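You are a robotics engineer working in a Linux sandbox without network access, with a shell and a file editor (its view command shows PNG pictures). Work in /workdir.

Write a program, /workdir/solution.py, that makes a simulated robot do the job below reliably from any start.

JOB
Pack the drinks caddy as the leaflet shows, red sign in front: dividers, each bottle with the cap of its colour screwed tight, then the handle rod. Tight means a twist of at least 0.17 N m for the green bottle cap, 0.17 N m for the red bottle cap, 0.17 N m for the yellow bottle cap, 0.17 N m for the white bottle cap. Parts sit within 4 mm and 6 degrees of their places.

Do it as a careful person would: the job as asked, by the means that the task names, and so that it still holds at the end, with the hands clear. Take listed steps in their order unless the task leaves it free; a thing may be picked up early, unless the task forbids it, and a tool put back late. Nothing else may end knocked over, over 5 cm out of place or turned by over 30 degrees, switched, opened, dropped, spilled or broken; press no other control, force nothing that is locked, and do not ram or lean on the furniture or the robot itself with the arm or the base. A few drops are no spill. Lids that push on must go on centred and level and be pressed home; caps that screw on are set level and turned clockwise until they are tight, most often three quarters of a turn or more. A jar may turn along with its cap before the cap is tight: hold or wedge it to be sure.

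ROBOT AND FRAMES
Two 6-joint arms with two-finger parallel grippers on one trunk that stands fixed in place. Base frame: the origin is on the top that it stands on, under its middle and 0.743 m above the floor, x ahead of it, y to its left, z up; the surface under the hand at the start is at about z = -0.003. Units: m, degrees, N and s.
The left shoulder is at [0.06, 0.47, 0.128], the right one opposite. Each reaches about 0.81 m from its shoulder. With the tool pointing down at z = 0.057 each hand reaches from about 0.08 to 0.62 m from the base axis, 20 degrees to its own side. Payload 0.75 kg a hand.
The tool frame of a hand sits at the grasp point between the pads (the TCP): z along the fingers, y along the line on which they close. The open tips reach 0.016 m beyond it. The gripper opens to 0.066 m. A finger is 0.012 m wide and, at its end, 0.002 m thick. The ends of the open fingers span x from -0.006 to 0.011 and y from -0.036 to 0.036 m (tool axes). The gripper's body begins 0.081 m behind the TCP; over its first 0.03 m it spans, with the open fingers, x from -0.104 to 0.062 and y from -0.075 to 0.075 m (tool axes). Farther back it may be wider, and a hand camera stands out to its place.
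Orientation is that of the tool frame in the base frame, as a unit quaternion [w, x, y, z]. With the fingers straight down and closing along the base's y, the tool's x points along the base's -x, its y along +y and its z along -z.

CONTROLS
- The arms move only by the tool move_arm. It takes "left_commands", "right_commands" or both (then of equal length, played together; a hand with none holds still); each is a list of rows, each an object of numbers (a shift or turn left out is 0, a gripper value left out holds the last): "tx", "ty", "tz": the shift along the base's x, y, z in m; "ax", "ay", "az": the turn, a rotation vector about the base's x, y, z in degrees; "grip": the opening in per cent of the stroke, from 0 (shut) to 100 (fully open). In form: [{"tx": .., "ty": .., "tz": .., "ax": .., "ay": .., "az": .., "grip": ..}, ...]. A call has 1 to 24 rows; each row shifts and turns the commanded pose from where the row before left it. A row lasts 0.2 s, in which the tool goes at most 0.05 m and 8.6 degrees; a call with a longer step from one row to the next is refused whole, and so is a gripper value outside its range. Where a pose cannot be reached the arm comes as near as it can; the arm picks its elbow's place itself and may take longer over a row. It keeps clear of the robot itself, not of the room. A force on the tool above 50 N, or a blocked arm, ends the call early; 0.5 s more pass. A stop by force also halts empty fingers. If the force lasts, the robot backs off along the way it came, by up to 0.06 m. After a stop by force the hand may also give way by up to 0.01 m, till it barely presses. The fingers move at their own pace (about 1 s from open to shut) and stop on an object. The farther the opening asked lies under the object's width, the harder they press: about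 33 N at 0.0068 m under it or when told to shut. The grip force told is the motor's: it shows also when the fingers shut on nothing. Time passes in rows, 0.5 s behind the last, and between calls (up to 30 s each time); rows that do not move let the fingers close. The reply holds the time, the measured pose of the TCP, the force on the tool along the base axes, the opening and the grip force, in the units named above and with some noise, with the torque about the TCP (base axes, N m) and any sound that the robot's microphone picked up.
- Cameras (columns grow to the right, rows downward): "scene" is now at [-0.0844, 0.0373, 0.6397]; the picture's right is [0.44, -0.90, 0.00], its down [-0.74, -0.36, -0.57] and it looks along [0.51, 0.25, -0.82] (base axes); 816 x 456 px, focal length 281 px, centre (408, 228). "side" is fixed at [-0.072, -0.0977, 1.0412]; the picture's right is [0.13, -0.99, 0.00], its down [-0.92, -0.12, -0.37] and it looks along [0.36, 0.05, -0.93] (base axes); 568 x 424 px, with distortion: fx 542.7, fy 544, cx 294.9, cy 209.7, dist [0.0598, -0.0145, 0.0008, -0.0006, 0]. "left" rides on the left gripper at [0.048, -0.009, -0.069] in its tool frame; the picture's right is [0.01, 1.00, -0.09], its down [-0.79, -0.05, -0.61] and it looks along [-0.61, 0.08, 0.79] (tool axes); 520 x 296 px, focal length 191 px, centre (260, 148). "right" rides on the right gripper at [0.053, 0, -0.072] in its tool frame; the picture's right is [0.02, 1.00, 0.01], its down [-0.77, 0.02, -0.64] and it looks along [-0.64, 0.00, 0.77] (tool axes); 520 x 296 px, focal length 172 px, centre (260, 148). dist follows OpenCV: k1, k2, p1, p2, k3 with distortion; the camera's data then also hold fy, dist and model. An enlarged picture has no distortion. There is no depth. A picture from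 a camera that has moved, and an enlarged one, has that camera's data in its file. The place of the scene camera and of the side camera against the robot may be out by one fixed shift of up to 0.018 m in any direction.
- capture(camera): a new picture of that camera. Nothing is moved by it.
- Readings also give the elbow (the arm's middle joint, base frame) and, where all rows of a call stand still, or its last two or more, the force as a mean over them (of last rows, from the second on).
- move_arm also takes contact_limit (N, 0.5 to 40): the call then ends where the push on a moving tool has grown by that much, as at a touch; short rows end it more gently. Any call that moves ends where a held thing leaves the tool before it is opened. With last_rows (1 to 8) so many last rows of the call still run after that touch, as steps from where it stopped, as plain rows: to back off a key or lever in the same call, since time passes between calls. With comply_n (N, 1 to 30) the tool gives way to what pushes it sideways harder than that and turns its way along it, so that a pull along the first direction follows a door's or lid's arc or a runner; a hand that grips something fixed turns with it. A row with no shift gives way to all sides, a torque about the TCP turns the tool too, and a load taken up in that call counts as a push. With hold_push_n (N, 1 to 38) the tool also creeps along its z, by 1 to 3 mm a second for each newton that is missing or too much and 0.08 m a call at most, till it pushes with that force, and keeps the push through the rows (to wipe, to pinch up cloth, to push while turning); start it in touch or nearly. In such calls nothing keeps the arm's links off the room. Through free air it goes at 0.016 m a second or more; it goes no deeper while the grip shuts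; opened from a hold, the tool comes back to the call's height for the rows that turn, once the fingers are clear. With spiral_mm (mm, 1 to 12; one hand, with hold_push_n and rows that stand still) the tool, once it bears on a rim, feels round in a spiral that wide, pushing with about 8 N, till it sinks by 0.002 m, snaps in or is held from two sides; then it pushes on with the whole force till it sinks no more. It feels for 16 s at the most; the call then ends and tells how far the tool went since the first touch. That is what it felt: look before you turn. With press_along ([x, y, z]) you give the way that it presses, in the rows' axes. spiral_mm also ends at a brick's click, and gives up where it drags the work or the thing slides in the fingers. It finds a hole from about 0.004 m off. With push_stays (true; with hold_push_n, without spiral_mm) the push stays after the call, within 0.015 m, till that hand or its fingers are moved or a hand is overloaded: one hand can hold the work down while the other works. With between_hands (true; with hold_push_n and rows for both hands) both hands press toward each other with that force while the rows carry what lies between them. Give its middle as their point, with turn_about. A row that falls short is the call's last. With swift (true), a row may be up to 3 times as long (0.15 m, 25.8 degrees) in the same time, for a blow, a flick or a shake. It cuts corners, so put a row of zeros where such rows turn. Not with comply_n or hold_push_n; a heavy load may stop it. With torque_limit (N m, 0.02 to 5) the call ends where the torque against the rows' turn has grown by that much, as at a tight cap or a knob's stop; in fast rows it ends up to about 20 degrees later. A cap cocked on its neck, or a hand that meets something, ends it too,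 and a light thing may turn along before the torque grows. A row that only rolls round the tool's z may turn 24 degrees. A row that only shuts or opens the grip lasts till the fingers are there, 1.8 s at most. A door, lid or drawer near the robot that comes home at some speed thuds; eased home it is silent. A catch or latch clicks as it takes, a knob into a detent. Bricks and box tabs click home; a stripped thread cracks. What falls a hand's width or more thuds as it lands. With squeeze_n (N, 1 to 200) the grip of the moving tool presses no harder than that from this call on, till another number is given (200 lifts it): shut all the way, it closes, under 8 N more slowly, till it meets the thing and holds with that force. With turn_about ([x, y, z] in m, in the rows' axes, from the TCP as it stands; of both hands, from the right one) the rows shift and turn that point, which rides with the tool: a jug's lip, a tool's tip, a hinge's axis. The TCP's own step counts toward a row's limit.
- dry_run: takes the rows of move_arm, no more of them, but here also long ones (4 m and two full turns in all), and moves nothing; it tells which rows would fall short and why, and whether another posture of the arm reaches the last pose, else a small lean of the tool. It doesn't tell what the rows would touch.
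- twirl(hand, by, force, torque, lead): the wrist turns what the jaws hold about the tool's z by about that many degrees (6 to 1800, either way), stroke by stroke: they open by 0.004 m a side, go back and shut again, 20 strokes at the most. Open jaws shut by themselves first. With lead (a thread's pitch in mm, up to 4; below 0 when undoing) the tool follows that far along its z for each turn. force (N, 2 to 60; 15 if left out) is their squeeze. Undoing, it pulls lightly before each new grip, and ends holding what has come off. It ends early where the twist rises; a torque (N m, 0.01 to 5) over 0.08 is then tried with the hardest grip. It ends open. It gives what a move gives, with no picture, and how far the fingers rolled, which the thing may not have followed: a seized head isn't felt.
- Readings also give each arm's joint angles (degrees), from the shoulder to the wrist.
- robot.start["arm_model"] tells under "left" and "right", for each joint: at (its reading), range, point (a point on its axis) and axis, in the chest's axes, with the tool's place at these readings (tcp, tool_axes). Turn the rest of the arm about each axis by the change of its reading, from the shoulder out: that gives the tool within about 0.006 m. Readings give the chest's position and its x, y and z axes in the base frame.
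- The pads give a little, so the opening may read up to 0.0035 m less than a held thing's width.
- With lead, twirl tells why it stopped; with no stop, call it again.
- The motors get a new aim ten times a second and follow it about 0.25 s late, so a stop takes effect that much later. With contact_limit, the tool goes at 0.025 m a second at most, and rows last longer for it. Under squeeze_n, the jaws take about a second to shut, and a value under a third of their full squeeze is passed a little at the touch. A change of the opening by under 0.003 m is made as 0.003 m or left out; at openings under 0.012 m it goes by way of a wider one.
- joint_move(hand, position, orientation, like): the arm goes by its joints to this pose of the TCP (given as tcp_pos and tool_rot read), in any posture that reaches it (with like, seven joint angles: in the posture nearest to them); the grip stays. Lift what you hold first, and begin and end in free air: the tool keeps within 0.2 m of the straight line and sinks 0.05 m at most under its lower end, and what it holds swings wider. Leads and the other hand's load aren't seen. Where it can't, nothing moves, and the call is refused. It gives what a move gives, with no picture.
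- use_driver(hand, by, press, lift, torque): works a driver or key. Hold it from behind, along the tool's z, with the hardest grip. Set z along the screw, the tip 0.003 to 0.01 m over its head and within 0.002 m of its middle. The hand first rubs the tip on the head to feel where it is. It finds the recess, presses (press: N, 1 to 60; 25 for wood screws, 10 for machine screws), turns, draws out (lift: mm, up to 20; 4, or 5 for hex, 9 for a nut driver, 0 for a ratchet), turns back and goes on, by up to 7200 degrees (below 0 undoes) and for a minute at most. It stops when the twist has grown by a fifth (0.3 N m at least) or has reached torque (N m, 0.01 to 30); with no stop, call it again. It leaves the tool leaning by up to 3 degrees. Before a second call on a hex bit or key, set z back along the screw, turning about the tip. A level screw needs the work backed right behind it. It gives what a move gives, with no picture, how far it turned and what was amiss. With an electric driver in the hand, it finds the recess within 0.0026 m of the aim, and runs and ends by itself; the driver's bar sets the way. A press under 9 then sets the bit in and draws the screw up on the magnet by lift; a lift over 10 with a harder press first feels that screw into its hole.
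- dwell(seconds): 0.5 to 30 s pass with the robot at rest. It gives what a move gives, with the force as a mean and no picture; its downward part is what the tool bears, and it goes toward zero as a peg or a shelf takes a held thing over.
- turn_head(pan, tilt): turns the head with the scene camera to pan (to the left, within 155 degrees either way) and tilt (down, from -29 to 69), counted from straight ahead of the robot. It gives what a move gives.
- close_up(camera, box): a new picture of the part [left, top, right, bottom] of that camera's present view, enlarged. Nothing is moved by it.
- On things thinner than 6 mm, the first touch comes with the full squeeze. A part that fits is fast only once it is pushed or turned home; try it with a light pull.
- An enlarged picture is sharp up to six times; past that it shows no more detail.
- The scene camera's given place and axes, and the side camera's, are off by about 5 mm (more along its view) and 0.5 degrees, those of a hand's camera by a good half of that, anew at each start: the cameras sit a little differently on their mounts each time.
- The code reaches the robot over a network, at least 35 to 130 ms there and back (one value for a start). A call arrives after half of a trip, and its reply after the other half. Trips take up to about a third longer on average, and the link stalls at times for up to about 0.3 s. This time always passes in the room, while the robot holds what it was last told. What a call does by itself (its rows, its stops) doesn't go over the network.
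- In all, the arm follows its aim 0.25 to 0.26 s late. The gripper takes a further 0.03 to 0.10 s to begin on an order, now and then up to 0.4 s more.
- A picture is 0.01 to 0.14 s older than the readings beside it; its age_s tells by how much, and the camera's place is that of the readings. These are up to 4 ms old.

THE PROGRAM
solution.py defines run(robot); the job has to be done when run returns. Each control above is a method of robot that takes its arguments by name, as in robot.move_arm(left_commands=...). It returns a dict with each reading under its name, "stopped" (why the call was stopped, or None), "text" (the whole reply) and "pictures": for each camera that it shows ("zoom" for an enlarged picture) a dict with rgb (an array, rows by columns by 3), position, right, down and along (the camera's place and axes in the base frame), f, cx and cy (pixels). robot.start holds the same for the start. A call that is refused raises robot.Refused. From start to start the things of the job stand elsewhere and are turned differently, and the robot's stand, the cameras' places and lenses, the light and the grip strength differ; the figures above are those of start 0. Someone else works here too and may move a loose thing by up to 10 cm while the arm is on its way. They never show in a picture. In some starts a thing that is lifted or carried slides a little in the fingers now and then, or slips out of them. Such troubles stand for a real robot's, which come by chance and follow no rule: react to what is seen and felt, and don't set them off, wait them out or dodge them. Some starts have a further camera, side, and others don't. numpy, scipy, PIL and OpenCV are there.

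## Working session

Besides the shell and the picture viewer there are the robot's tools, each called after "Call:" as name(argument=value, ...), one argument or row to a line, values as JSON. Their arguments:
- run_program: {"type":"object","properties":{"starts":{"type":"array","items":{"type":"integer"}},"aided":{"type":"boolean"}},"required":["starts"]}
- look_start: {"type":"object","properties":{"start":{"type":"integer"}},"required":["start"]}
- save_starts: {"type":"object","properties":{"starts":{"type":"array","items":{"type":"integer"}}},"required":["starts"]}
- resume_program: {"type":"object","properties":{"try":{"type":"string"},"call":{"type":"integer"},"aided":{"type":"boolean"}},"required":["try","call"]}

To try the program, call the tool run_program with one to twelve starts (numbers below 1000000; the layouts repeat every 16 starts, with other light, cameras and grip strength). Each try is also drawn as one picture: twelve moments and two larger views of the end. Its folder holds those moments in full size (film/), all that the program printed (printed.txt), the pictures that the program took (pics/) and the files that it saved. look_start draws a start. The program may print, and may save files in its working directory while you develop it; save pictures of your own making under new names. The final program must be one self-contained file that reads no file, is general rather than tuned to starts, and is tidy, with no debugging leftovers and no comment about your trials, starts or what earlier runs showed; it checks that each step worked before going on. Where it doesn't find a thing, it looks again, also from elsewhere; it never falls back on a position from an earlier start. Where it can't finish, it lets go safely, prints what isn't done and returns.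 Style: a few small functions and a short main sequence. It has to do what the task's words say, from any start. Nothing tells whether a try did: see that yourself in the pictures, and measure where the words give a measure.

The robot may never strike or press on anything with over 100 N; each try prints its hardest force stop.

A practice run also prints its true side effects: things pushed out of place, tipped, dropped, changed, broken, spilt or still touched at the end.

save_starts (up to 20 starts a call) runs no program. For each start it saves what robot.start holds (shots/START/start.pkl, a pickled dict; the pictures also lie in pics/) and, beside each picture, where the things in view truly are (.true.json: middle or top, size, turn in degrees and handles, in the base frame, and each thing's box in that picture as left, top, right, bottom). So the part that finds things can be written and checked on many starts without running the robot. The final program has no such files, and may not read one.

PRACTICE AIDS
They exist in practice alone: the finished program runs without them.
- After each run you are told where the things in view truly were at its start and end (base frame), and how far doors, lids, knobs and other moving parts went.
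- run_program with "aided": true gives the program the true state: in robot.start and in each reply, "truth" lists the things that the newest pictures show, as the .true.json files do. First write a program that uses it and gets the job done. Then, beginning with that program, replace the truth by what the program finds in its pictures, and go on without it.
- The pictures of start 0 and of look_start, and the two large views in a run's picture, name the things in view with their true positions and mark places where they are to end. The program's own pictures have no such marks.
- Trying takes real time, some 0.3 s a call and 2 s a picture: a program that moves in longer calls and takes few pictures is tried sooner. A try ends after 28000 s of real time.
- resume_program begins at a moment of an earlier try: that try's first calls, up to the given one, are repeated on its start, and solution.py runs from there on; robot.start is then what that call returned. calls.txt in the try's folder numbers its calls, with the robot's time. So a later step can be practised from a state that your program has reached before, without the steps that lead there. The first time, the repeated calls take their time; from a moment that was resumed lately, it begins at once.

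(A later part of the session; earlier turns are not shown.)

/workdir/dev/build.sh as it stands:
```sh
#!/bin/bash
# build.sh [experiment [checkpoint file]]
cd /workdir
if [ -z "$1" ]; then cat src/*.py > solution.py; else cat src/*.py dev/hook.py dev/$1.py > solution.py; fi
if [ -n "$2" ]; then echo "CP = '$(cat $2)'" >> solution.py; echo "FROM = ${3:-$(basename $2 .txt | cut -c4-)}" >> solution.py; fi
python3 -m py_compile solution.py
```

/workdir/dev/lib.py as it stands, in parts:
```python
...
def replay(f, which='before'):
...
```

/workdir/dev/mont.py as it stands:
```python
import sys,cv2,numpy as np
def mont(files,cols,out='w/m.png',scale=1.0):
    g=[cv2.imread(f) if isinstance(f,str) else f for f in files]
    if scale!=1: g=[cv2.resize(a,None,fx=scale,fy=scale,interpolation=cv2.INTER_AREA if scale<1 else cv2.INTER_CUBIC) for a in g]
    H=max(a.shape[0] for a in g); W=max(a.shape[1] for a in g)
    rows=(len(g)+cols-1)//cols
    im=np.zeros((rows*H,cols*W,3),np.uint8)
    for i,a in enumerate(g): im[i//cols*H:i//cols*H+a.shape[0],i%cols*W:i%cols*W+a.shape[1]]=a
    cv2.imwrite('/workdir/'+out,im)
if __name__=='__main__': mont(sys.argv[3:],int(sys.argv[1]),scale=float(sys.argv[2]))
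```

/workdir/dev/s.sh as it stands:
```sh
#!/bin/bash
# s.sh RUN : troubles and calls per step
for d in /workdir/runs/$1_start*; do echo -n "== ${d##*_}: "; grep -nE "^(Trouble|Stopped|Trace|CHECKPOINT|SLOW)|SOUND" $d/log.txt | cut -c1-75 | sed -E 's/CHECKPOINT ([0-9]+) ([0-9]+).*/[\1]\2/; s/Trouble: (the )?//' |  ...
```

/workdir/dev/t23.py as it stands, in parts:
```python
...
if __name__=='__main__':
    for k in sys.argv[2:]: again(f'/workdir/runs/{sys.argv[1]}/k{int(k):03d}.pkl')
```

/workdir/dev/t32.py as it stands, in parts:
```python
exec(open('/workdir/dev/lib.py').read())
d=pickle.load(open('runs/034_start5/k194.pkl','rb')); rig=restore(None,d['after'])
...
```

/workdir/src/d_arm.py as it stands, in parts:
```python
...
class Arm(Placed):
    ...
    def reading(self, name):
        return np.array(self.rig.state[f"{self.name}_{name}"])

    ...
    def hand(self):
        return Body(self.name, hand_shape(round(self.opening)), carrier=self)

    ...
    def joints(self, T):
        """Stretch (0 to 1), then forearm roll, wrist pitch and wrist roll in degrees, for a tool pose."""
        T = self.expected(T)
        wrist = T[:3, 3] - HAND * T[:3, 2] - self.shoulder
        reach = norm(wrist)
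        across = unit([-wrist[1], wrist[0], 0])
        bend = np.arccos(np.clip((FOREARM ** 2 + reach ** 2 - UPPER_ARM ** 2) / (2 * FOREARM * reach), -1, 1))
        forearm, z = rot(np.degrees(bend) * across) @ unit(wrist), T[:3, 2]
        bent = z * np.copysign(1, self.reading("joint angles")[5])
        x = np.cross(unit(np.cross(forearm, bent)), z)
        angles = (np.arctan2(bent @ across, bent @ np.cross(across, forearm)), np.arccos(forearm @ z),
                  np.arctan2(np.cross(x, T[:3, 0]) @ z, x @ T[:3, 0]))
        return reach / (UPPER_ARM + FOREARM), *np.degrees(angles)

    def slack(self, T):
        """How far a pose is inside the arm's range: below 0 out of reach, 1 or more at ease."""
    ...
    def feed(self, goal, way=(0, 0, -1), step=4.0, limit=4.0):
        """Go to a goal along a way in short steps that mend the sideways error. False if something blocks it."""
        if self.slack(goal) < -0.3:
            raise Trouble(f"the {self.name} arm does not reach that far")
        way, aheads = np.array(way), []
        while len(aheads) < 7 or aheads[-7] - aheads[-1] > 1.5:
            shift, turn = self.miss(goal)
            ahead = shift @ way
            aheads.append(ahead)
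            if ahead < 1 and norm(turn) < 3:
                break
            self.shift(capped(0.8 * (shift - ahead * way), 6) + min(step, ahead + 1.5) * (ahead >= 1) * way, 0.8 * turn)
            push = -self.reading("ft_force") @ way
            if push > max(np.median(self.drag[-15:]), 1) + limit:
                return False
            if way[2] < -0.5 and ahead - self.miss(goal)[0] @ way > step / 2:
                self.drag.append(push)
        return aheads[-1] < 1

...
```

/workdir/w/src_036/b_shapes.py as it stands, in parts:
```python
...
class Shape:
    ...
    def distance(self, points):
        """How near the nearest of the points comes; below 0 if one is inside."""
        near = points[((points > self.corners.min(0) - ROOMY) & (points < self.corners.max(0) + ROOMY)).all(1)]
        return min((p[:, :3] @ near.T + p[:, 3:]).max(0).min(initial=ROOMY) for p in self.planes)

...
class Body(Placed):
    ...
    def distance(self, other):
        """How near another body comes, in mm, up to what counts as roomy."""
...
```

```bash
cd /workdir && dev/build.sh e10; (OMP_NUM_THREADS=1 python3 dev/mock.py 12 13 6 2>&1 | tail -8 | cut -c1-500) & (OMP_NUM_THREADS=1 python3 dev/mock.py 14 15 9 2>&1 | tail -8 | cut -c1-500); wait; grep -h SLOW w/mock/{12,13,14,15}/log.txt | head; sed -n 9,15p runs/036_start8/log.txt | cut -c1-120;  sed -n 327,332p runs/036_start10/log.txt | cut -c1-120
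```

```text
14 calls 1027 {('right', None, 'yellow cap'): (2.9, 682), ('right', None, 'red cap'): (2.6, 879), ('left', None, 'caddy'): (2.9, 986)} []
15 calls 991 {('right', 'slack'): (-0.25, 191, '[  1.     8.04 114.65 -25.22]', '[ 0.39 -0.07  0.32]')} []
9 calls 991 {} []
12 calls 947 {('left', None, 'yellow bottle'): (3.4, 616), ('right', None, 'yellow cap'): (1.8, 639), ('right', None, 'red cap'): (2.8, 793)} []
13 calls 948 {('right', None, 'yellow cap'): (1.9, 639), ('right', None, 'red cap'): (3.2, 804)} []
6 calls 993 {('right', 'slack'): (-0.17, 250, '[  1.   -32.62  71.24  48.04]', '[0.54 0.01 0.18]'), ('right', None, 'yellow cap'): (2.8, 679)} []
choose caddy 1.15 left at [-62.02   0.   160.29] z [ 0.  0. -1.] x [-1.  0.  0.] 0.0s
choose caddy 1.17 right at [ 62.02   0.   160.29] z [ 0.  0. -1.] x [-1.  0.  0.] 0.0s
choose caddy 1.17 right at [ 62.02   0.   160.29] z [ 0.  0. -1.] x [-1.  0.  0.] 0.0s
   #15 MOVED caddy -44 -70 0 0 0
#16 v4 look right caddy 0.09 ALL0.38  corr [ 3.71  0.08 -5.64] [ 0.64 -0.54  0.55] 1s
Trouble: the caddy is not as expected.
locate [('caddy', True)] True  6s
#879 v225 look left yellow cap 0.69  corr [-2.04 -2.12  4.68] [-0.58 -0.61 -1.23] 1s
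choose yellow cap 0.59 left at [ 0.    0.   12.02] z [ 0.  0. -1.] x [-0.75  0.66  0.01] 0.3s
   #880 MOVED yellow cap 25 -17 0 0 0
#881 v226 look left yellow cap 0.00 ALL0.40  corr [2.37 0.82 1.81] [ 0.56 -0.16  0.23] 1s
Trouble: the yellow cap is not as expected.
#887 v227 caddy [185.35 -34.56  -5.25] -87.6 moved [ 0.24 -0.44  0.11] [ 0.1  -0.    0.11] ([0.181, -0.032, 0.086], -88.
```

Call:
run_program(
  starts=[12,13,14,15],
  aided=true,
)

```text
start 12: the program ran to its end; ended at 1863 s after 1976 calls; force stops 0; side effects: none; picture: runs/037_start12/film.png
truly, at the start (base frame, m): drinks caddy middle [0.174, -0.051, 0.09], turned -132.0 degrees; long pale divider middle [0.232, 0.264, 0.038], turned -167.0 degrees; short dark divider middle [0.247, 0.2, 0.038], turned 51.0 degrees; cane juice bottle middle [0.44, -0.003, 0.061], turned -45.0 degrees; rose drink bottle middle [0.368, -0.081, 0.061], turned -61.0 degrees; turmeric drink bottle middle [0.431, -0.079, 0.061], turned 33.0 degrees; coconut milk bottle middle [0.373, -0.015, 0.061], turned -85.0 degrees; handle rod middle [0.217, 0.329, 0.024], turned -167.0 degrees; green bottle cap middle [0.25, 0.127, 0.015], turned -106.0 degrees; red bottle cap middle [0.285, 0.156, 0.015], turned -163.0 degrees; yellow bottle cap middle [0.346, 0.161, 0.015], turned 50.0 degrees; white bottle cap middle [0.186, 0.133, 0.015], turned -76.0 degrees; packed snack box middle [0.557, 0.25, 0.225], turned -80.0 degrees; divider board middle [0.24, 0.232, 0.01], turned 13.0 degrees; bottle tray middle [0.403, -0.053, 0.005], turned -82.0 degrees; packed snack box middle [0.566, 0.25, 0.171], turned -83.0 degrees
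truly, at the end (base frame, m): drinks caddy middle [0.182, -0.037, 0.09], turned -89.0 degrees; long pale divider middle [0.181, -0.037, 0.035], turned 91.0 degrees; short dark divider middle [0.182, -0.037, 0.035], turned -179.0 degrees; cane juice bottle middle [0.158, -0.008, 0.063], turned -90.0 degrees; rose drink bottle middle [0.158, -0.065, 0.063], turned -86.0 degrees; turmeric drink bottle middle [0.206, -0.007, 0.063], turned 88.0 degrees; coconut milk bottle middle [0.207, -0.065, 0.063], turned 90.0 degrees; handle rod middle [0.182, -0.036, 0.165], turned -89.0 degrees; green bottle cap middle [0.158, -0.008, 0.116], turned 120.0 degrees; red bottle cap middle [0.158, -0.065, 0.116], turned 108.0 degrees; yellow bottle cap middle [0.206, -0.007, 0.116], turned 82.0 degrees; white bottle cap middle [0.207, -0.065, 0.116], turned -152.0 degrees; divider board middle [0.24, 0.233, 0.01], turned 13.0 degrees

start 13: the program ran to its end; ended at 1741 s after 1689 calls; force stops 0; side effects: none; picture: runs/037_start13/film.png
truly, at the start (base frame, m): drinks caddy middle [0.257, -0.048, 0.091], turned 98.0 degrees; long pale divider middle [0.278, 0.249, 0.039], turned 148.0 degrees; short dark divider middle [0.274, 0.182, 0.039], turned 177.0 degrees; cane juice bottle middle [0.39, -0.105, 0.062], turned -160.0 degrees; rose drink bottle middle [0.472, -0.112, 0.062], turned -135.0 degrees; turmeric drink bottle middle [0.488, -0.043, 0.062], turned -39.0 degrees; coconut milk bottle middle [0.422, -0.035, 0.062], turned 1.0 degrees; handle rod middle [0.281, 0.316, 0.024], turned 177.0 degrees; green bottle cap middle [0.303, 0.128, 0.016], turned -159.0 degrees; red bottle cap middle [0.249, 0.128, 0.016], turned -8.0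 degrees; yellow bottle cap middle [0.347, 0.099, 0.016], turned -142.0 degrees; white bottle cap middle [0.2, 0.104, 0.016], turned -126.0 degrees; divider board middle [0.276, 0.216, 0.01], turned -3.0 degrees; bottle tray middle [0.438, -0.069, 0.005], turned -108.0 degrees; packed snack box middle [0.635, 0.213, 0.226], turned -83.0 degrees; packed snack box middle [0.645, 0.212, 0.171], turned -86.0 degrees
truly, at the end (base frame, m): drinks caddy middle [0.181, -0.042, 0.091], turned -92.0 degrees; long pale divider middle [0.181, -0.042, 0.036], turned 88.0 degrees; short dark divider middle [0.181, -0.041, 0.036], turned -2.0 degrees; cane juice bottle middle [0.157, -0.014, 0.064], turned -92.0 degrees; rose drink bottle middle [0.156, -0.071, 0.064], turned 89.0 degrees; turmeric drink bottle middle [0.207, -0.014, 0.064], turned 86.0 degrees; coconut milk bottle middle [0.206, -0.072, 0.064], turned -92.0 degrees; handle rod middle [0.182, -0.042, 0.167], turned 88.0 degrees; green bottle cap middle [0.157, -0.014, 0.118], turned -18.0 degrees; red bottle cap middle [0.156, -0.071, 0.118], turned 116.0 degrees; yellow bottle cap middle [0.207, -0.014, 0.118], turned 158.0 degrees; white bottle cap middle [0.206, -0.072, 0.118], turned -80.0 degrees; divider board middle [0.276, 0.217, 0.01], turned -3.0 degrees

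start 14: the program ran to its end; ended at 1792 s after 1809 calls; force stops 0; side effects: none; picture: runs/037_start14/film.png
truly, at the start (base frame, m): drinks caddy middle [0.184, -0.022, 0.094], turned -99.0 degrees; long pale divider middle [0.285, 0.261, 0.038], turned 179.0 degrees; short dark divider middle [0.29, 0.203, 0.038], turned 179.0 degrees; cane juice bottle middle [0.414, -0.181, 0.063], turned 159.0 degrees; rose drink bottle middle [0.341, -0.073, 0.063], turned 82.0 degrees; turmeric drink bottle middle [0.425, -0.095, 0.063], turned -85.0 degrees; coconut milk bottle middle [0.34, -0.164, 0.063], turned -106.0 degrees; handle rod middle [0.287, 0.332, 0.023], turned 179.0 degrees; green bottle cap middle [0.207, 0.117, 0.014], turned -13.0 degrees; red bottle cap middle [0.377, 0.108, 0.014], turned -76.0 degrees; yellow bottle cap middle [0.269, 0.105, 0.014], turned -133.0 degrees; white bottle cap middle [0.314, 0.139, 0.014], turned -108.0 degrees; divider board middle [0.285, 0.225, 0.008], turned -1.0 degrees; packed snack box middle [0.613, 0.192, 0.223], turned -93.0 degrees; packed snack box middle [0.623, 0.189, 0.168], turned -95.0 degrees; bottle tray middle [0.381, -0.118, 0.001], turned -96.0 degrees
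truly, at the end (base frame, m): drinks caddy middle [0.185, -0.04, 0.094], turned -89.0 degrees; long pale divider middle [0.184, -0.039, 0.035], turned 91.0 degrees; short dark divider middle [0.184, -0.04, 0.035], turned -179.0 degrees; cane juice bottle middle [0.159, -0.009, 0.065], turned 91.0 degrees; rose drink bottle middle [0.16, -0.072, 0.065], turned -90.0 degrees; turmeric drink bottle middle [0.214, -0.007, 0.065], turned -93.0 degrees; coconut milk bottle middle [0.213, -0.071, 0.065], turned 88.0 degrees; handle rod middle [0.185, -0.038, 0.175], turned 91.0 degrees; green bottle cap middle [0.159, -0.009, 0.123], turned 44.0 degrees; red bottle cap middle [0.16, -0.072, 0.123], turned 85.0 degrees; yellow bottle cap middle [0.214, -0.007, 0.123], turned 21.0 degrees; white bottle cap middle [0.213, -0.071, 0.123], turned 111.0 degrees; divider board middle [0.284, 0.228, 0.008], turned -1.0 degrees; bottle tray middle [0.381, -0.118, 0.001], turned -96.0 degrees

start 15: the program ran to its end; ended at 545 s after 499 calls; force stops 0; side effects: none; picture: runs/037_start15/film.png
truly, at the start (base frame, m): drinks caddy middle [0.151, -0.071, 0.091], turned 95.0 degrees; long pale divider middle [0.293, 0.222, 0.035], turned 169.0 degrees; short dark divider middle [0.285, 0.14, 0.035], turned 118.0 degrees; cane juice bottle middle [0.449, -0.073, 0.059], turned 107.0 degrees; rose drink bottle middle [0.345, -0.142, 0.059], turned -42.0 degrees; turmeric drink bottle middle [0.361, -0.063, 0.059], turned 105.0 degrees; coconut milk bottle middle [0.43, -0.148, 0.059], turned 29.0 degrees; handle rod middle [0.306, 0.293, 0.019], turned -11.0 degrees; green bottle cap middle [0.158, 0.115, 0.01], turned 124.0 degrees; red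 bottle cap middle [0.285, 0.05, 0.01], turned -55.0 degrees; yellow bottle cap middle [0.247, 0.081, 0.01], turned -22.0 degrees; white bottle cap middle [0.34, 0.075, 0.01], turned 97.0 degrees; leaflet middle [0.59, -0.222, 0.127], turned -95.0 degrees; bottle tray middle [0.386, -0.114, -0.003], turned -100.0 degrees; divider board middle [0.286, 0.186, 0.004], turned -11.0 degrees; packed snack box middle [0.639, 0.139, 0.222], turned -92.0 degrees
truly, at the end (base frame, m): drinks caddy middle [0.18, -0.033, 0.091], turned -90.0 degrees; long pale divider middle [0.18, -0.033, 0.032], turned 90.0 degrees; short dark divider middle [0.18, -0.033, 0.032], turned 0.0 degrees; cane juice bottle middle [0.154, -0.001, 0.062], turned 90.0 degrees; rose drink bottle middle [0.153, -0.065, 0.062], turned -91.0 degrees; turmeric drink bottle middle [0.208, 0.001, 0.062], turned 89.0 degrees; coconut milk bottle middle [0.434, -0.251, 0.017], turned -16.0 degrees; handle rod middle [0.306, 0.293, 0.019], turned -11.0 degrees; green bottle cap middle [0.158, 0.115, 0.01], turned 124.0 degrees; red bottle cap middle [0.286, 0.051, 0.01], turned -55.0 degrees; yellow bottle cap middle [0.247, 0.082, 0.01], turned -22.0 degrees; white bottle cap middle [0.34, 0.075, 0.01], turned 97.0 degrees; divider board middle [0.286, 0.187, 0.004], turned -11.0 degrees; bottle tray middle [0.388, -0.112, -0.003], turned -99.0 degrees; leaflet middle [0.59, -0.222, 0.127], turned -95.0 degrees; packed snack box middle [0.639, 0.139, 0.222], turned -92.0 degrees
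```

```bash
cd /workdir; cp -r src w/src_037; dev/s.sh 037; n=$(grep -n "CHECKPOINT 6 " runs/037_start15/log.txt | cut -d: -f1); sed -n "$n,+16p" runs/037_start15/log.txt | sed 's/  */ /g' | cut -c1-300
```

```text
== start12: 23:[1]57 60:[2]149 85:short divider is stuck. 137:short divider is stuck. 160:[3]437 181:[4]506 205:[5]571 227:[6]637 250:[7]697 269:[8]757 289:[9]816 310:[10]871 329:[11]924 357:[12]1123 390:[13]1319 427:[14]1537 462:[15]1743 474:[16]1772 486:[17]1804 489:[18]1806 501:[19]1837 548:[20]1970 
== start13: 23:[1]56 53:[2]124 71:[3]185 93:[4]253 116:[5]319 141:[6]392 164:[7]454 183:[8]512 202:[9]559 222:[10]611 242:[11]667 273:[12]873 308:[13]1065 343:[14]1267 377:[15]1468 380:[16]1470 393:[17]1508 396:[18]1510 410:[19]1553 456:[20]1683 
== start14: 23:[1]52 53:[2]123 73:[3]187 94:[4]256 118:[5]325 139:[6]389 162:[7]457 182:[8]514 201:[9]566 222:[10]623 241:[11]678 275:[12]895 309:[13]1118 349:[14]1345 384:[15]1557 398:[16]1594 401:[17]1596 404:[18]1598 428:[19]1672 477:[20]1803 
== start15: 23:[1]52 53:[2]126 73:[3]188 94:[4]257 117:[5]324 140:[6]389 149:stopped in row 2 (right hand): the held thing left the tool; t 162:cannot find: white bottle. 175:white bottle is not as expected. 187:cannot find: white bottle. 199:cannot find: white bottle. 200:Stopped: giving up on the white bottle. Not done: insert bottle (white  
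CHECKPOINT 6 389 time 381.8
choose white bottle 1.09 right at [ 0. 0. 125.03] z [ 0.25 -0.07 -0.97] x [-0.25 -0.93 0.25] 0.3s
choose white bottle 1.09 right at [ 0. 0. 125.03] z [ 0.25 -0.07 -0.97] x [-0.25 -0.93 0.25] 0.3s
#396 v105 look right white bottle 0.52 corr [ 5.77 -2.66 -5.06] [ 1.15 0.77 -0.98] 1s
choose white bottle 1.15 right at [ 0. 0. 125.03] z [ 0.25 -0.07 -0.97] x [-0.25 -0.93 0.25] 0.3s
#398 v106 look right white bottle 0.47 ALL0.57 corr [-3.07 0.67 0.67] [-0.59 -0.33 -0.47] 1s
 #404 feed True 8.0,1.7,-25.0 F0.1 | 5.3,-1.1,-22.6 F3.0 | 4.2,-0.2,-16.3 F2.1 | 2.7,0.4,-11.1 F2.9 | 1.8,-0.2,-4.6 F2.5 | -0.2,0.2,0.9 F3.4 turn [ 0.15 0.21 -0.34]
grip 25.8
 #407 STOP
Trouble: stopped in row 2 (right hand): the held thing left the tool; the commanded pose is now the measured one.
 #408 MOVED white bottle 6 -101 -70 -45 98
#417 v107 caddy [182.81 -36.59 -9.98] -90.0 moved [-0.49 -0.46 0.18] [0.08 0.02 0.08] ([0.18, -0.033, 0.091], -90.0)
locate [('white bottle', False)] False 2s
#420 v109 look right caddy 0.69 corr [-0.68 -0.06 3.5 ] [ 0.41 -0.86 1.6 ] 1s
locate [('white bottle', False)] False 1s
#424 v111 look left caddy 0.51 ALL0.56 corr [ 6.57 9.67 -4.65] [-0.85 1.16 -0.93] 1s
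locate [('white bottle', False)] False 1s
```

```bash
cd /workdir && python3 - <<'E'
import re,glob
for f in sorted(glob.glob('/workdir/runs/0[23]*/log.txt')):
    L=open(f).read().splitlines()
    for i,l in enumerate(L):
        if 'left the tool' in l or 'slipped out' in l:
            ch=[x for x in L[:i] if x.startswith('choose')][-1].split()[1:3]; fd=[x for x in L[:i] if ' feed ' in x][-1].split()[0]
            st=[x for x in L[:i] if 'STOP' in x][-1:] ; gr=[x for x in L[:i] if x.startswith('grip')][-1:]
            print(f[14:25],ch,'feed',fd,st,gr,l[8:40],[x.strip() for x in L[i:i+3] if 'MOVED' in x])
E
sed -n 403,409p runs/037_start15/calls.txt; sed -n 61,137p runs/037_start12/log.txt | grep -v "^choose" | sed 's/  */ /g; s/ corr.*//; s/ turn .*//; s/look \(.\)[a-z]* /\1 /' | awk '{ if ($2=="feed") {n=split($0,a,"|"); print $1,$2,$3,n,a[n]} else print }' | cut -c1-130 | head -48 | tr '\n' '|'; sed -n 61,64p runs/037_start12/log.txt | grep choose
```

```text
403 404.1 s move_arm
404 405.1 s move_arm
405 406.2 s move_arm
406 407.6 s move_arm
407 409.3 s move_arm
408 410.3 s move_arm
409 411.6 s move_arm
#155 v43 l short divider 0.84|#157 v44 l short divider 0.70|#162 feed True 5  -0.1,-1.2,1.0 F3.7|grip 3.8|#171 v46 l caddy 0.65 load 0.63 est [ 0.05 4.1 131.64 -89.53] true [ 0.09 5. 130. -90. ] tilt 5|#172 feed True 1  #172 feed True 2.0,-1.0,-0.6 F2.2|#174 v48 l caddy 0.69 load 0.65 est [ -1.11 -0.43 126.01 -89.91] true [ -1. 0.02 125. -90. ] tilt 2|#185 feed True 11  -0.4,0.7,0.0 F3.2|#187 v50 l caddy 0.65 load 0.71 est [ 0.67 -1.03 94.17 89.62] true [ 1.98 -1.03 94. -90. ] tilt 3|#189 feed True 2  -0.7,-2.0,4.0 F-1.2|#191 v52 l caddy 0.66 load 0.66 est [ -0.54 0.27 83.4 -89.35] true [ 0. 0. 82. -90.] tilt 1|#193 feed True 2  0.5,-0.5,-0.2 F1.2|#195 v54 l caddy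 0.67 load 0.65 est [ 0.01 -0.47 72.95 89.86] true [ -0.02 -1. 72. -90. ] tilt 0|#202 feed False 7  0.4,-0.3,-33.2 F1.4|#204 v56 l caddy 0.68 load 0.65 est [ -0.15 -0.36 72.44 -89.99] true [ -0.02 -1. 71. -90. ] tilt 0|#208 feed True 4  0.4,-0.6,-1.6 F3.4|#218 feed False 10  -0.2,0.8,-33.2 F0.5|#220 v58 l caddy 0.68 load 0.67 est [ -0.47 0.03 72.41 -89.88] true [ -0. 0. 71. -90.] tilt 1|#221 feed True 1  #221 feed True -0.8,-1.6,-1.5 F2.4|#228 feed False 7  -0.7,1.8,-38.3 F1.5|#230 v60 l caddy 0.67 load 0.68 est [ 0.75 0.32 77.64 -89.88] true [ 0.02 1. 77. -90. ] tilt 1|#233 feed True 3  0.1,-1.2,-3.2 F3.1|Trouble: the short divider is stuck.|#236 v61 caddy [183.54 -38.86 -4.94] -89.7 moved [-0.23 1.01 -0.06] [ 0.03 0.02 -0.49] ([0.181, -0.031, 0.09], -90.0)|#244 v63 l caddy 0.70 load 0.67 est [-13.64 -25.99 132.87 89.63] true [-12. -26. 132. -90.] tilt 11|#247 feed True 3  1.2,-0.1,0.1 F7.3|#249 v65 l caddy 0.67 load 0.59 est [ -0.18 -2.19 124.91 89.71] true [ 1. -2. 124. -90.] tilt 1|#253 feed True 4  -0.3,-0.5,-0.6 F1.1|#255 v67 l caddy 0.71 load 0.60 est [-0.38 0.02 96.77 89.78] true [ 0. 0. 96. -90.] tilt 0|#259 feed True 4  -0.3,-0.1,-0.3 F-0.8|#261 v69 l caddy 0.71 load 0.64 est [ 0.04 0.26 87.15 -89.99] true [ 1. 1. 87. -90.] tilt 0|#268 feed False 7  -0.5,1.0,-0.9 F6.4|#270 v71 l caddy 0.70 load 0.65 est [ 0.44 0.13 73.69 -89.96] true [ 0. 1. 73. -90.] tilt 0|#275 feed True 5  0.8,-0.2,-2.8 F2.5|#277 v73 l caddy 0.70 load 0.62 est [ 0.46 -0.57 104.6 89.86] true [ 0. 0. 104. -90.] tilt 0|#279 feed True 2  1.3,-0.2,5.7 F0.4|#281 v75 l caddy 0.71 load 0.64 est [ -0.6 -0.87 90.6 -89.84] true [ -1. 0. 90. -90.] tilt 1|#282 feed True 1  #282 feed True -1.4,-0.5,-0.7 F0.6|#284 v77 l caddy 0.70 load 0.61 est [ -0.57 1.54 87.33 -89.73] true [ -1. 2. 87. -90.] tilt 0|#291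 feed False 7  0.7,0.9,-1.2 F8.7|#293 v79 l caddy 0.71 load 0.60 est [ 0.68 -0.86 74.15 89.98] true [ 1. 0. 73. -90.] tilt 0|#297 feed True 4  -0.8,0.1,0.4 F1.7|#299 v81 l caddy 0.71 load 0.61 est [ -0.26 0.84 100.81 -89.55] true [ 0. 1. 100. -90.] tilt 0|#302 feed True 3  -0.6,-0.5,4.6 F2.1|#304 v83 l caddy 0.72 load 0.62 est [ 0.68 0.82 92.49 -89.92] true [ 1. 1. 92. -90.] tilt 0|#305 feed True 1  #305 feed True -1.3,-0.6,0.8 F2.0|#307 v85 l caddy 0.71 load 0.62 est [ 0.13 1.12 85.91 -89.78] true [ 0. 2. 85. -90.] tilt 1|#310 feed False 3  0.5,-0.4,0.1 F5.2|choose short divider 0.82 left at [-22.68   0.    53.87] z [ 0.34 -0.   -0.94] x [-0.94 -0.01  0.34] 1.0s
choose short divider 0.76 left at [-28.35   0.    53.87] z [ 0.28 -0.   -0.96] x [0.96 0.01 0.27] 0.8sTraceback (most recent call last):
  File "<stdin>", line 6, in <module>
IndexError: list index out of range
```

```bash
cd /workdir && python3 - <<'E'
import re,glob
for f in sorted(glob.glob('/workdir/runs/0[23]*/log.txt')):
    L=open(f).read().splitlines()
    for i,l in enumerate(L):
        if 'left the tool' in l or 'slipped out' in l:
            ch=[x.split()[1:3] for x in L[:i] if x.startswith('choose')][-1:]; fd=[x.split()[0] for x in L[:i] if ' feed ' in x][-1:]
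            st=[x.split()[0] for x in L[:i+1] if 'STOP' in x][-1:] ; gr=[x for x in L[:i] if x.startswith('grip')][-1:]
            print(f[14:25],ch,'feed',fd,st,gr,l[8:40],[x.strip() for x in L[i:i+3] if 'MOVED' in x])
E
grep -E "#(202|218|228|268|291) feed" runs/037_start12/log.txt | cut -c1-330; sed -n 138,160p runs/037_start12/log.txt | grep -E "choose|DONE|load" | cut -c1-140 | tail -5;  python3 dev/mont.py 2 0.9 runs/037_start12/v057* runs/037_start12/v058*; cat > dev/t33.py <<'E'
exec(open('/workdir/dev/lib.py').read())
for k in sys.argv[2:]:
    rig,arm,t,views,d=replay(f'runs/{sys.argv[1]}/k{int(k):03d}.pkl','after')
    print(k,arm.read[:3,3],arm.read[:3,2],arm.reading('joint angles'),np.round(arm.joints(arm.T),2),round(arm.slack(arm.T),2),arm.reading('ft_force'),arm.reading('moment'),'hand room',round(arm.hand().distance(rig.caddy),1))
E
python3 dev/t33.py 037_start12 50 54 56 58 60 71 79
```

```text
023_start2/ [] feed ['#903'] ['#940'] [] STOP stopped in row 3 (right han []
024_start0/ [['long', 'divider']] feed ['#68'] ['#71'] ['grip 3.9'] TOP stopped in row 1 (left hand) []
024_start0/ [['long', 'divider']] feed ['#68'] ['#71'] ['grip 3.9']  the left arm was stopped in row []
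031_start1/ [['caddy', '1.21']] feed ['#39'] ['#41'] ['grip 8.9']  stopped in row 5 (right hand):  []
034_start4/ [['white', 'bottle']] feed ['#483'] ['#485'] ['grip 25.2']  stopped in row 5 (right hand):  ['#486 MOVED white bottle -5 -2 -1 1 0']
036_start10 [['long', 'divider']] feed ['#148'] ['#149'] ['grip 0.0']  stopped in row 1 (left hand): t ['#150 MOVED caddy 2 -3 0 0 0']
036_start10 [['green', 'bottle']] feed ['#482'] ['#487'] ['grip 25.4']  stopped in row 4 (right hand):  ['#488 MOVED green bottle -2 -1 -43 -1 0']
037_start15 [['white', 'bottle']] feed ['#404'] ['#407'] ['grip 25.8']  stopped in row 2 (right hand):  ['#408 MOVED white bottle 6 -101 -70 -45 98']
   #202 feed False 0.4,-0.3,-33.2 F0.6 | 0.4,-0.3,-33.2 F1.5 | 0.4,-0.3,-33.2 F0.4 | 0.4,-0.3,-33.2 F0.7 | 0.4,-0.3,-33.2 F1.2 | 0.4,-0.3,-33.2 F0.5 | 0.4,-0.3,-33.2 F1.4 turn [-0.12 -0.12  0.02]
   #218 feed False -0.3,2.3,-37.6 F0.2 | -0.2,2.0,-34.9 F-0.8 | -0.2,0.9,-33.3 F0.2 | -0.2,0.8,-33.3 F0.4 | -0.2,0.8,-33.2 F2.3 | -0.2,0.8,-33.2 F0.6 | -0.2,0.8,-33.2 F2.0 | -0.2,0.8,-33.2 F0.4 | -0.2,0.8,-33.2 F1.5 | -0.2,0.8,-33.2 F0.5 turn [ 0.7  -0.03 -0.15]
   #228 feed False -0.7,-0.1,-38.8 F1.7 | -0.7,1.4,-38.3 F2.6 | -0.7,1.5,-38.3 F4.0 | -0.7,1.5,-38.3 F1.6 | -0.7,1.7,-38.3 F3.4 | -0.7,1.8,-38.3 F2.0 | -0.7,1.8,-38.3 F1.5 turn [0.55 0.04 0.13]
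   #268 feed False -0.4,-0.2,-11.6 F0.8 | -0.5,-0.5,-9.2 F1.0 | -0.6,0.2,-7.8 F2.1 | -0.1,-0.7,-1.3 F3.2 | -0.1,-0.4,-1.2 F-0.8 | -0.4,0.4,-1.2 F-0.4 | -0.5,1.0,-0.9 F6.4 turn [0.35 0.14 0.06]
   #291 feed False -1.8,-0.3,-10.1 F-0.3 | -0.4,-0.8,-5.5 F0.2 | -0.3,-0.4,-9.0 F-1.4 | -0.5,0.8,-8.7 F1.4 | -0.2,1.3,-7.7 F1.5 | 0.7,0.6,-1.7 F-0.0 | 0.7,0.9,-1.2 F8.7 turn [ 0.1  -0.15  0.2 ]
#414 v122 look left caddy 0.70 load 0.57 est [-0.08 -0.31 71.86 89.98] true [  0.   0.  71. -90.] tilt 1 corr [-0.3  -0.44  0.42] [ 0.13  0.
#417 v124 look left caddy 0.70 load 0.61 est [  0.45  -0.18  68.32 -89.97] true [  1.    -0.02  68.   -90.  ] tilt 1 corr [-0.12 -0.06  0.02
#423 v126 look left caddy 0.70 load 0.61 est [ 0.73 -0.06 67.99 89.84] true [  1.    -0.02  67.   -90.  ] tilt 1 corr [-0.01  0.11 -0.31] [-
#433 v128 look left caddy 0.68 load 0.60 est [ 0.61  0.28 63.16 89.67] true [  0.   0.  62. -90.] tilt 0 corr [-0.05 -0.14  0.84] [ 0.03  0.
DONE est [ -0.29  -0.5   38.48 -89.81] true [ -1.02  -0.98  37.   -90.  ] tilt 0 243s
50 [ 0.14 -0.03  0.12] [ 0.36 -0.   -0.93] [ 88.6  31.1   0.   68.  -21.6  81.  -88.1] [ 0.88 21.59 81.01 88.07] 0.28 [-0.7 -1.3  3.2] [0.22 0.03 0.07] hand room 29.6
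54 [ 0.14 -0.03  0.1 ] [ 0.42  0.01 -0.91] [ 90.   32.5   0.   71.2 -25.3  78.2 -84.8] [ 0.87 25.3  78.06 84.8 ] -0.19 [ 0.4 -6.6  1.2] [0.21 0.04 0.1 ] hand room 25.1
56 [ 0.14 -0.03  0.1 ] [ 0.42  0.01 -0.91] [ 90.   32.5   0.   71.3 -25.3  78.1 -84.7] [ 0.86 25.3  78.01 84.66] -0.18 [-0.4 -6.   1.4] [0.2  0.08 0.08] hand room 25.5
58 [ 0.14 -0.03  0.1 ] [ 0.42 -0.   -0.91] [ 89.9  31.9   0.   72.3 -25.4  76.9 -84.1] [ 0.86 25.43 76.81 83.99] -0.16 [-0.4 -6.2  0.5] [0.18 0.03 0.1 ] hand room 24.9
60 [ 0.14 -0.03  0.1 ] [ 0.42 -0.01 -0.91] [ 89.9  31.9   0.   71.4 -25.7  77.6 -84.6] [ 0.86 25.6  77.52 84.51] -0.18 [-0.1  1.3  1.5] [0.29 0.08 0.15] hand room 26.4
71 [ 0.22 -0.03  0.1 ] [-0.6  -0.01 -0.8 ] [ 60.9  51.8   0.   39.1  33.3 105.4  64.3] [  0.97 -33.28 105.36 -64.23] 0.25 [ 2.5 -4.8  6.4] [ 0.27 -0.52 -0.07] hand room 31.3
79 [ 0.22 -0.03  0.1 ] [-0.6  -0.01 -0.8 ] [ 61.   52.2   0.   38.4  33.5 105.9  64.5] [  0.97 -33.49 105.94 -64.5 ] 0.22 [ 2.8 -4.8  8.7] [ 0.39 -0.98 -0.15] hand room 30.4
```

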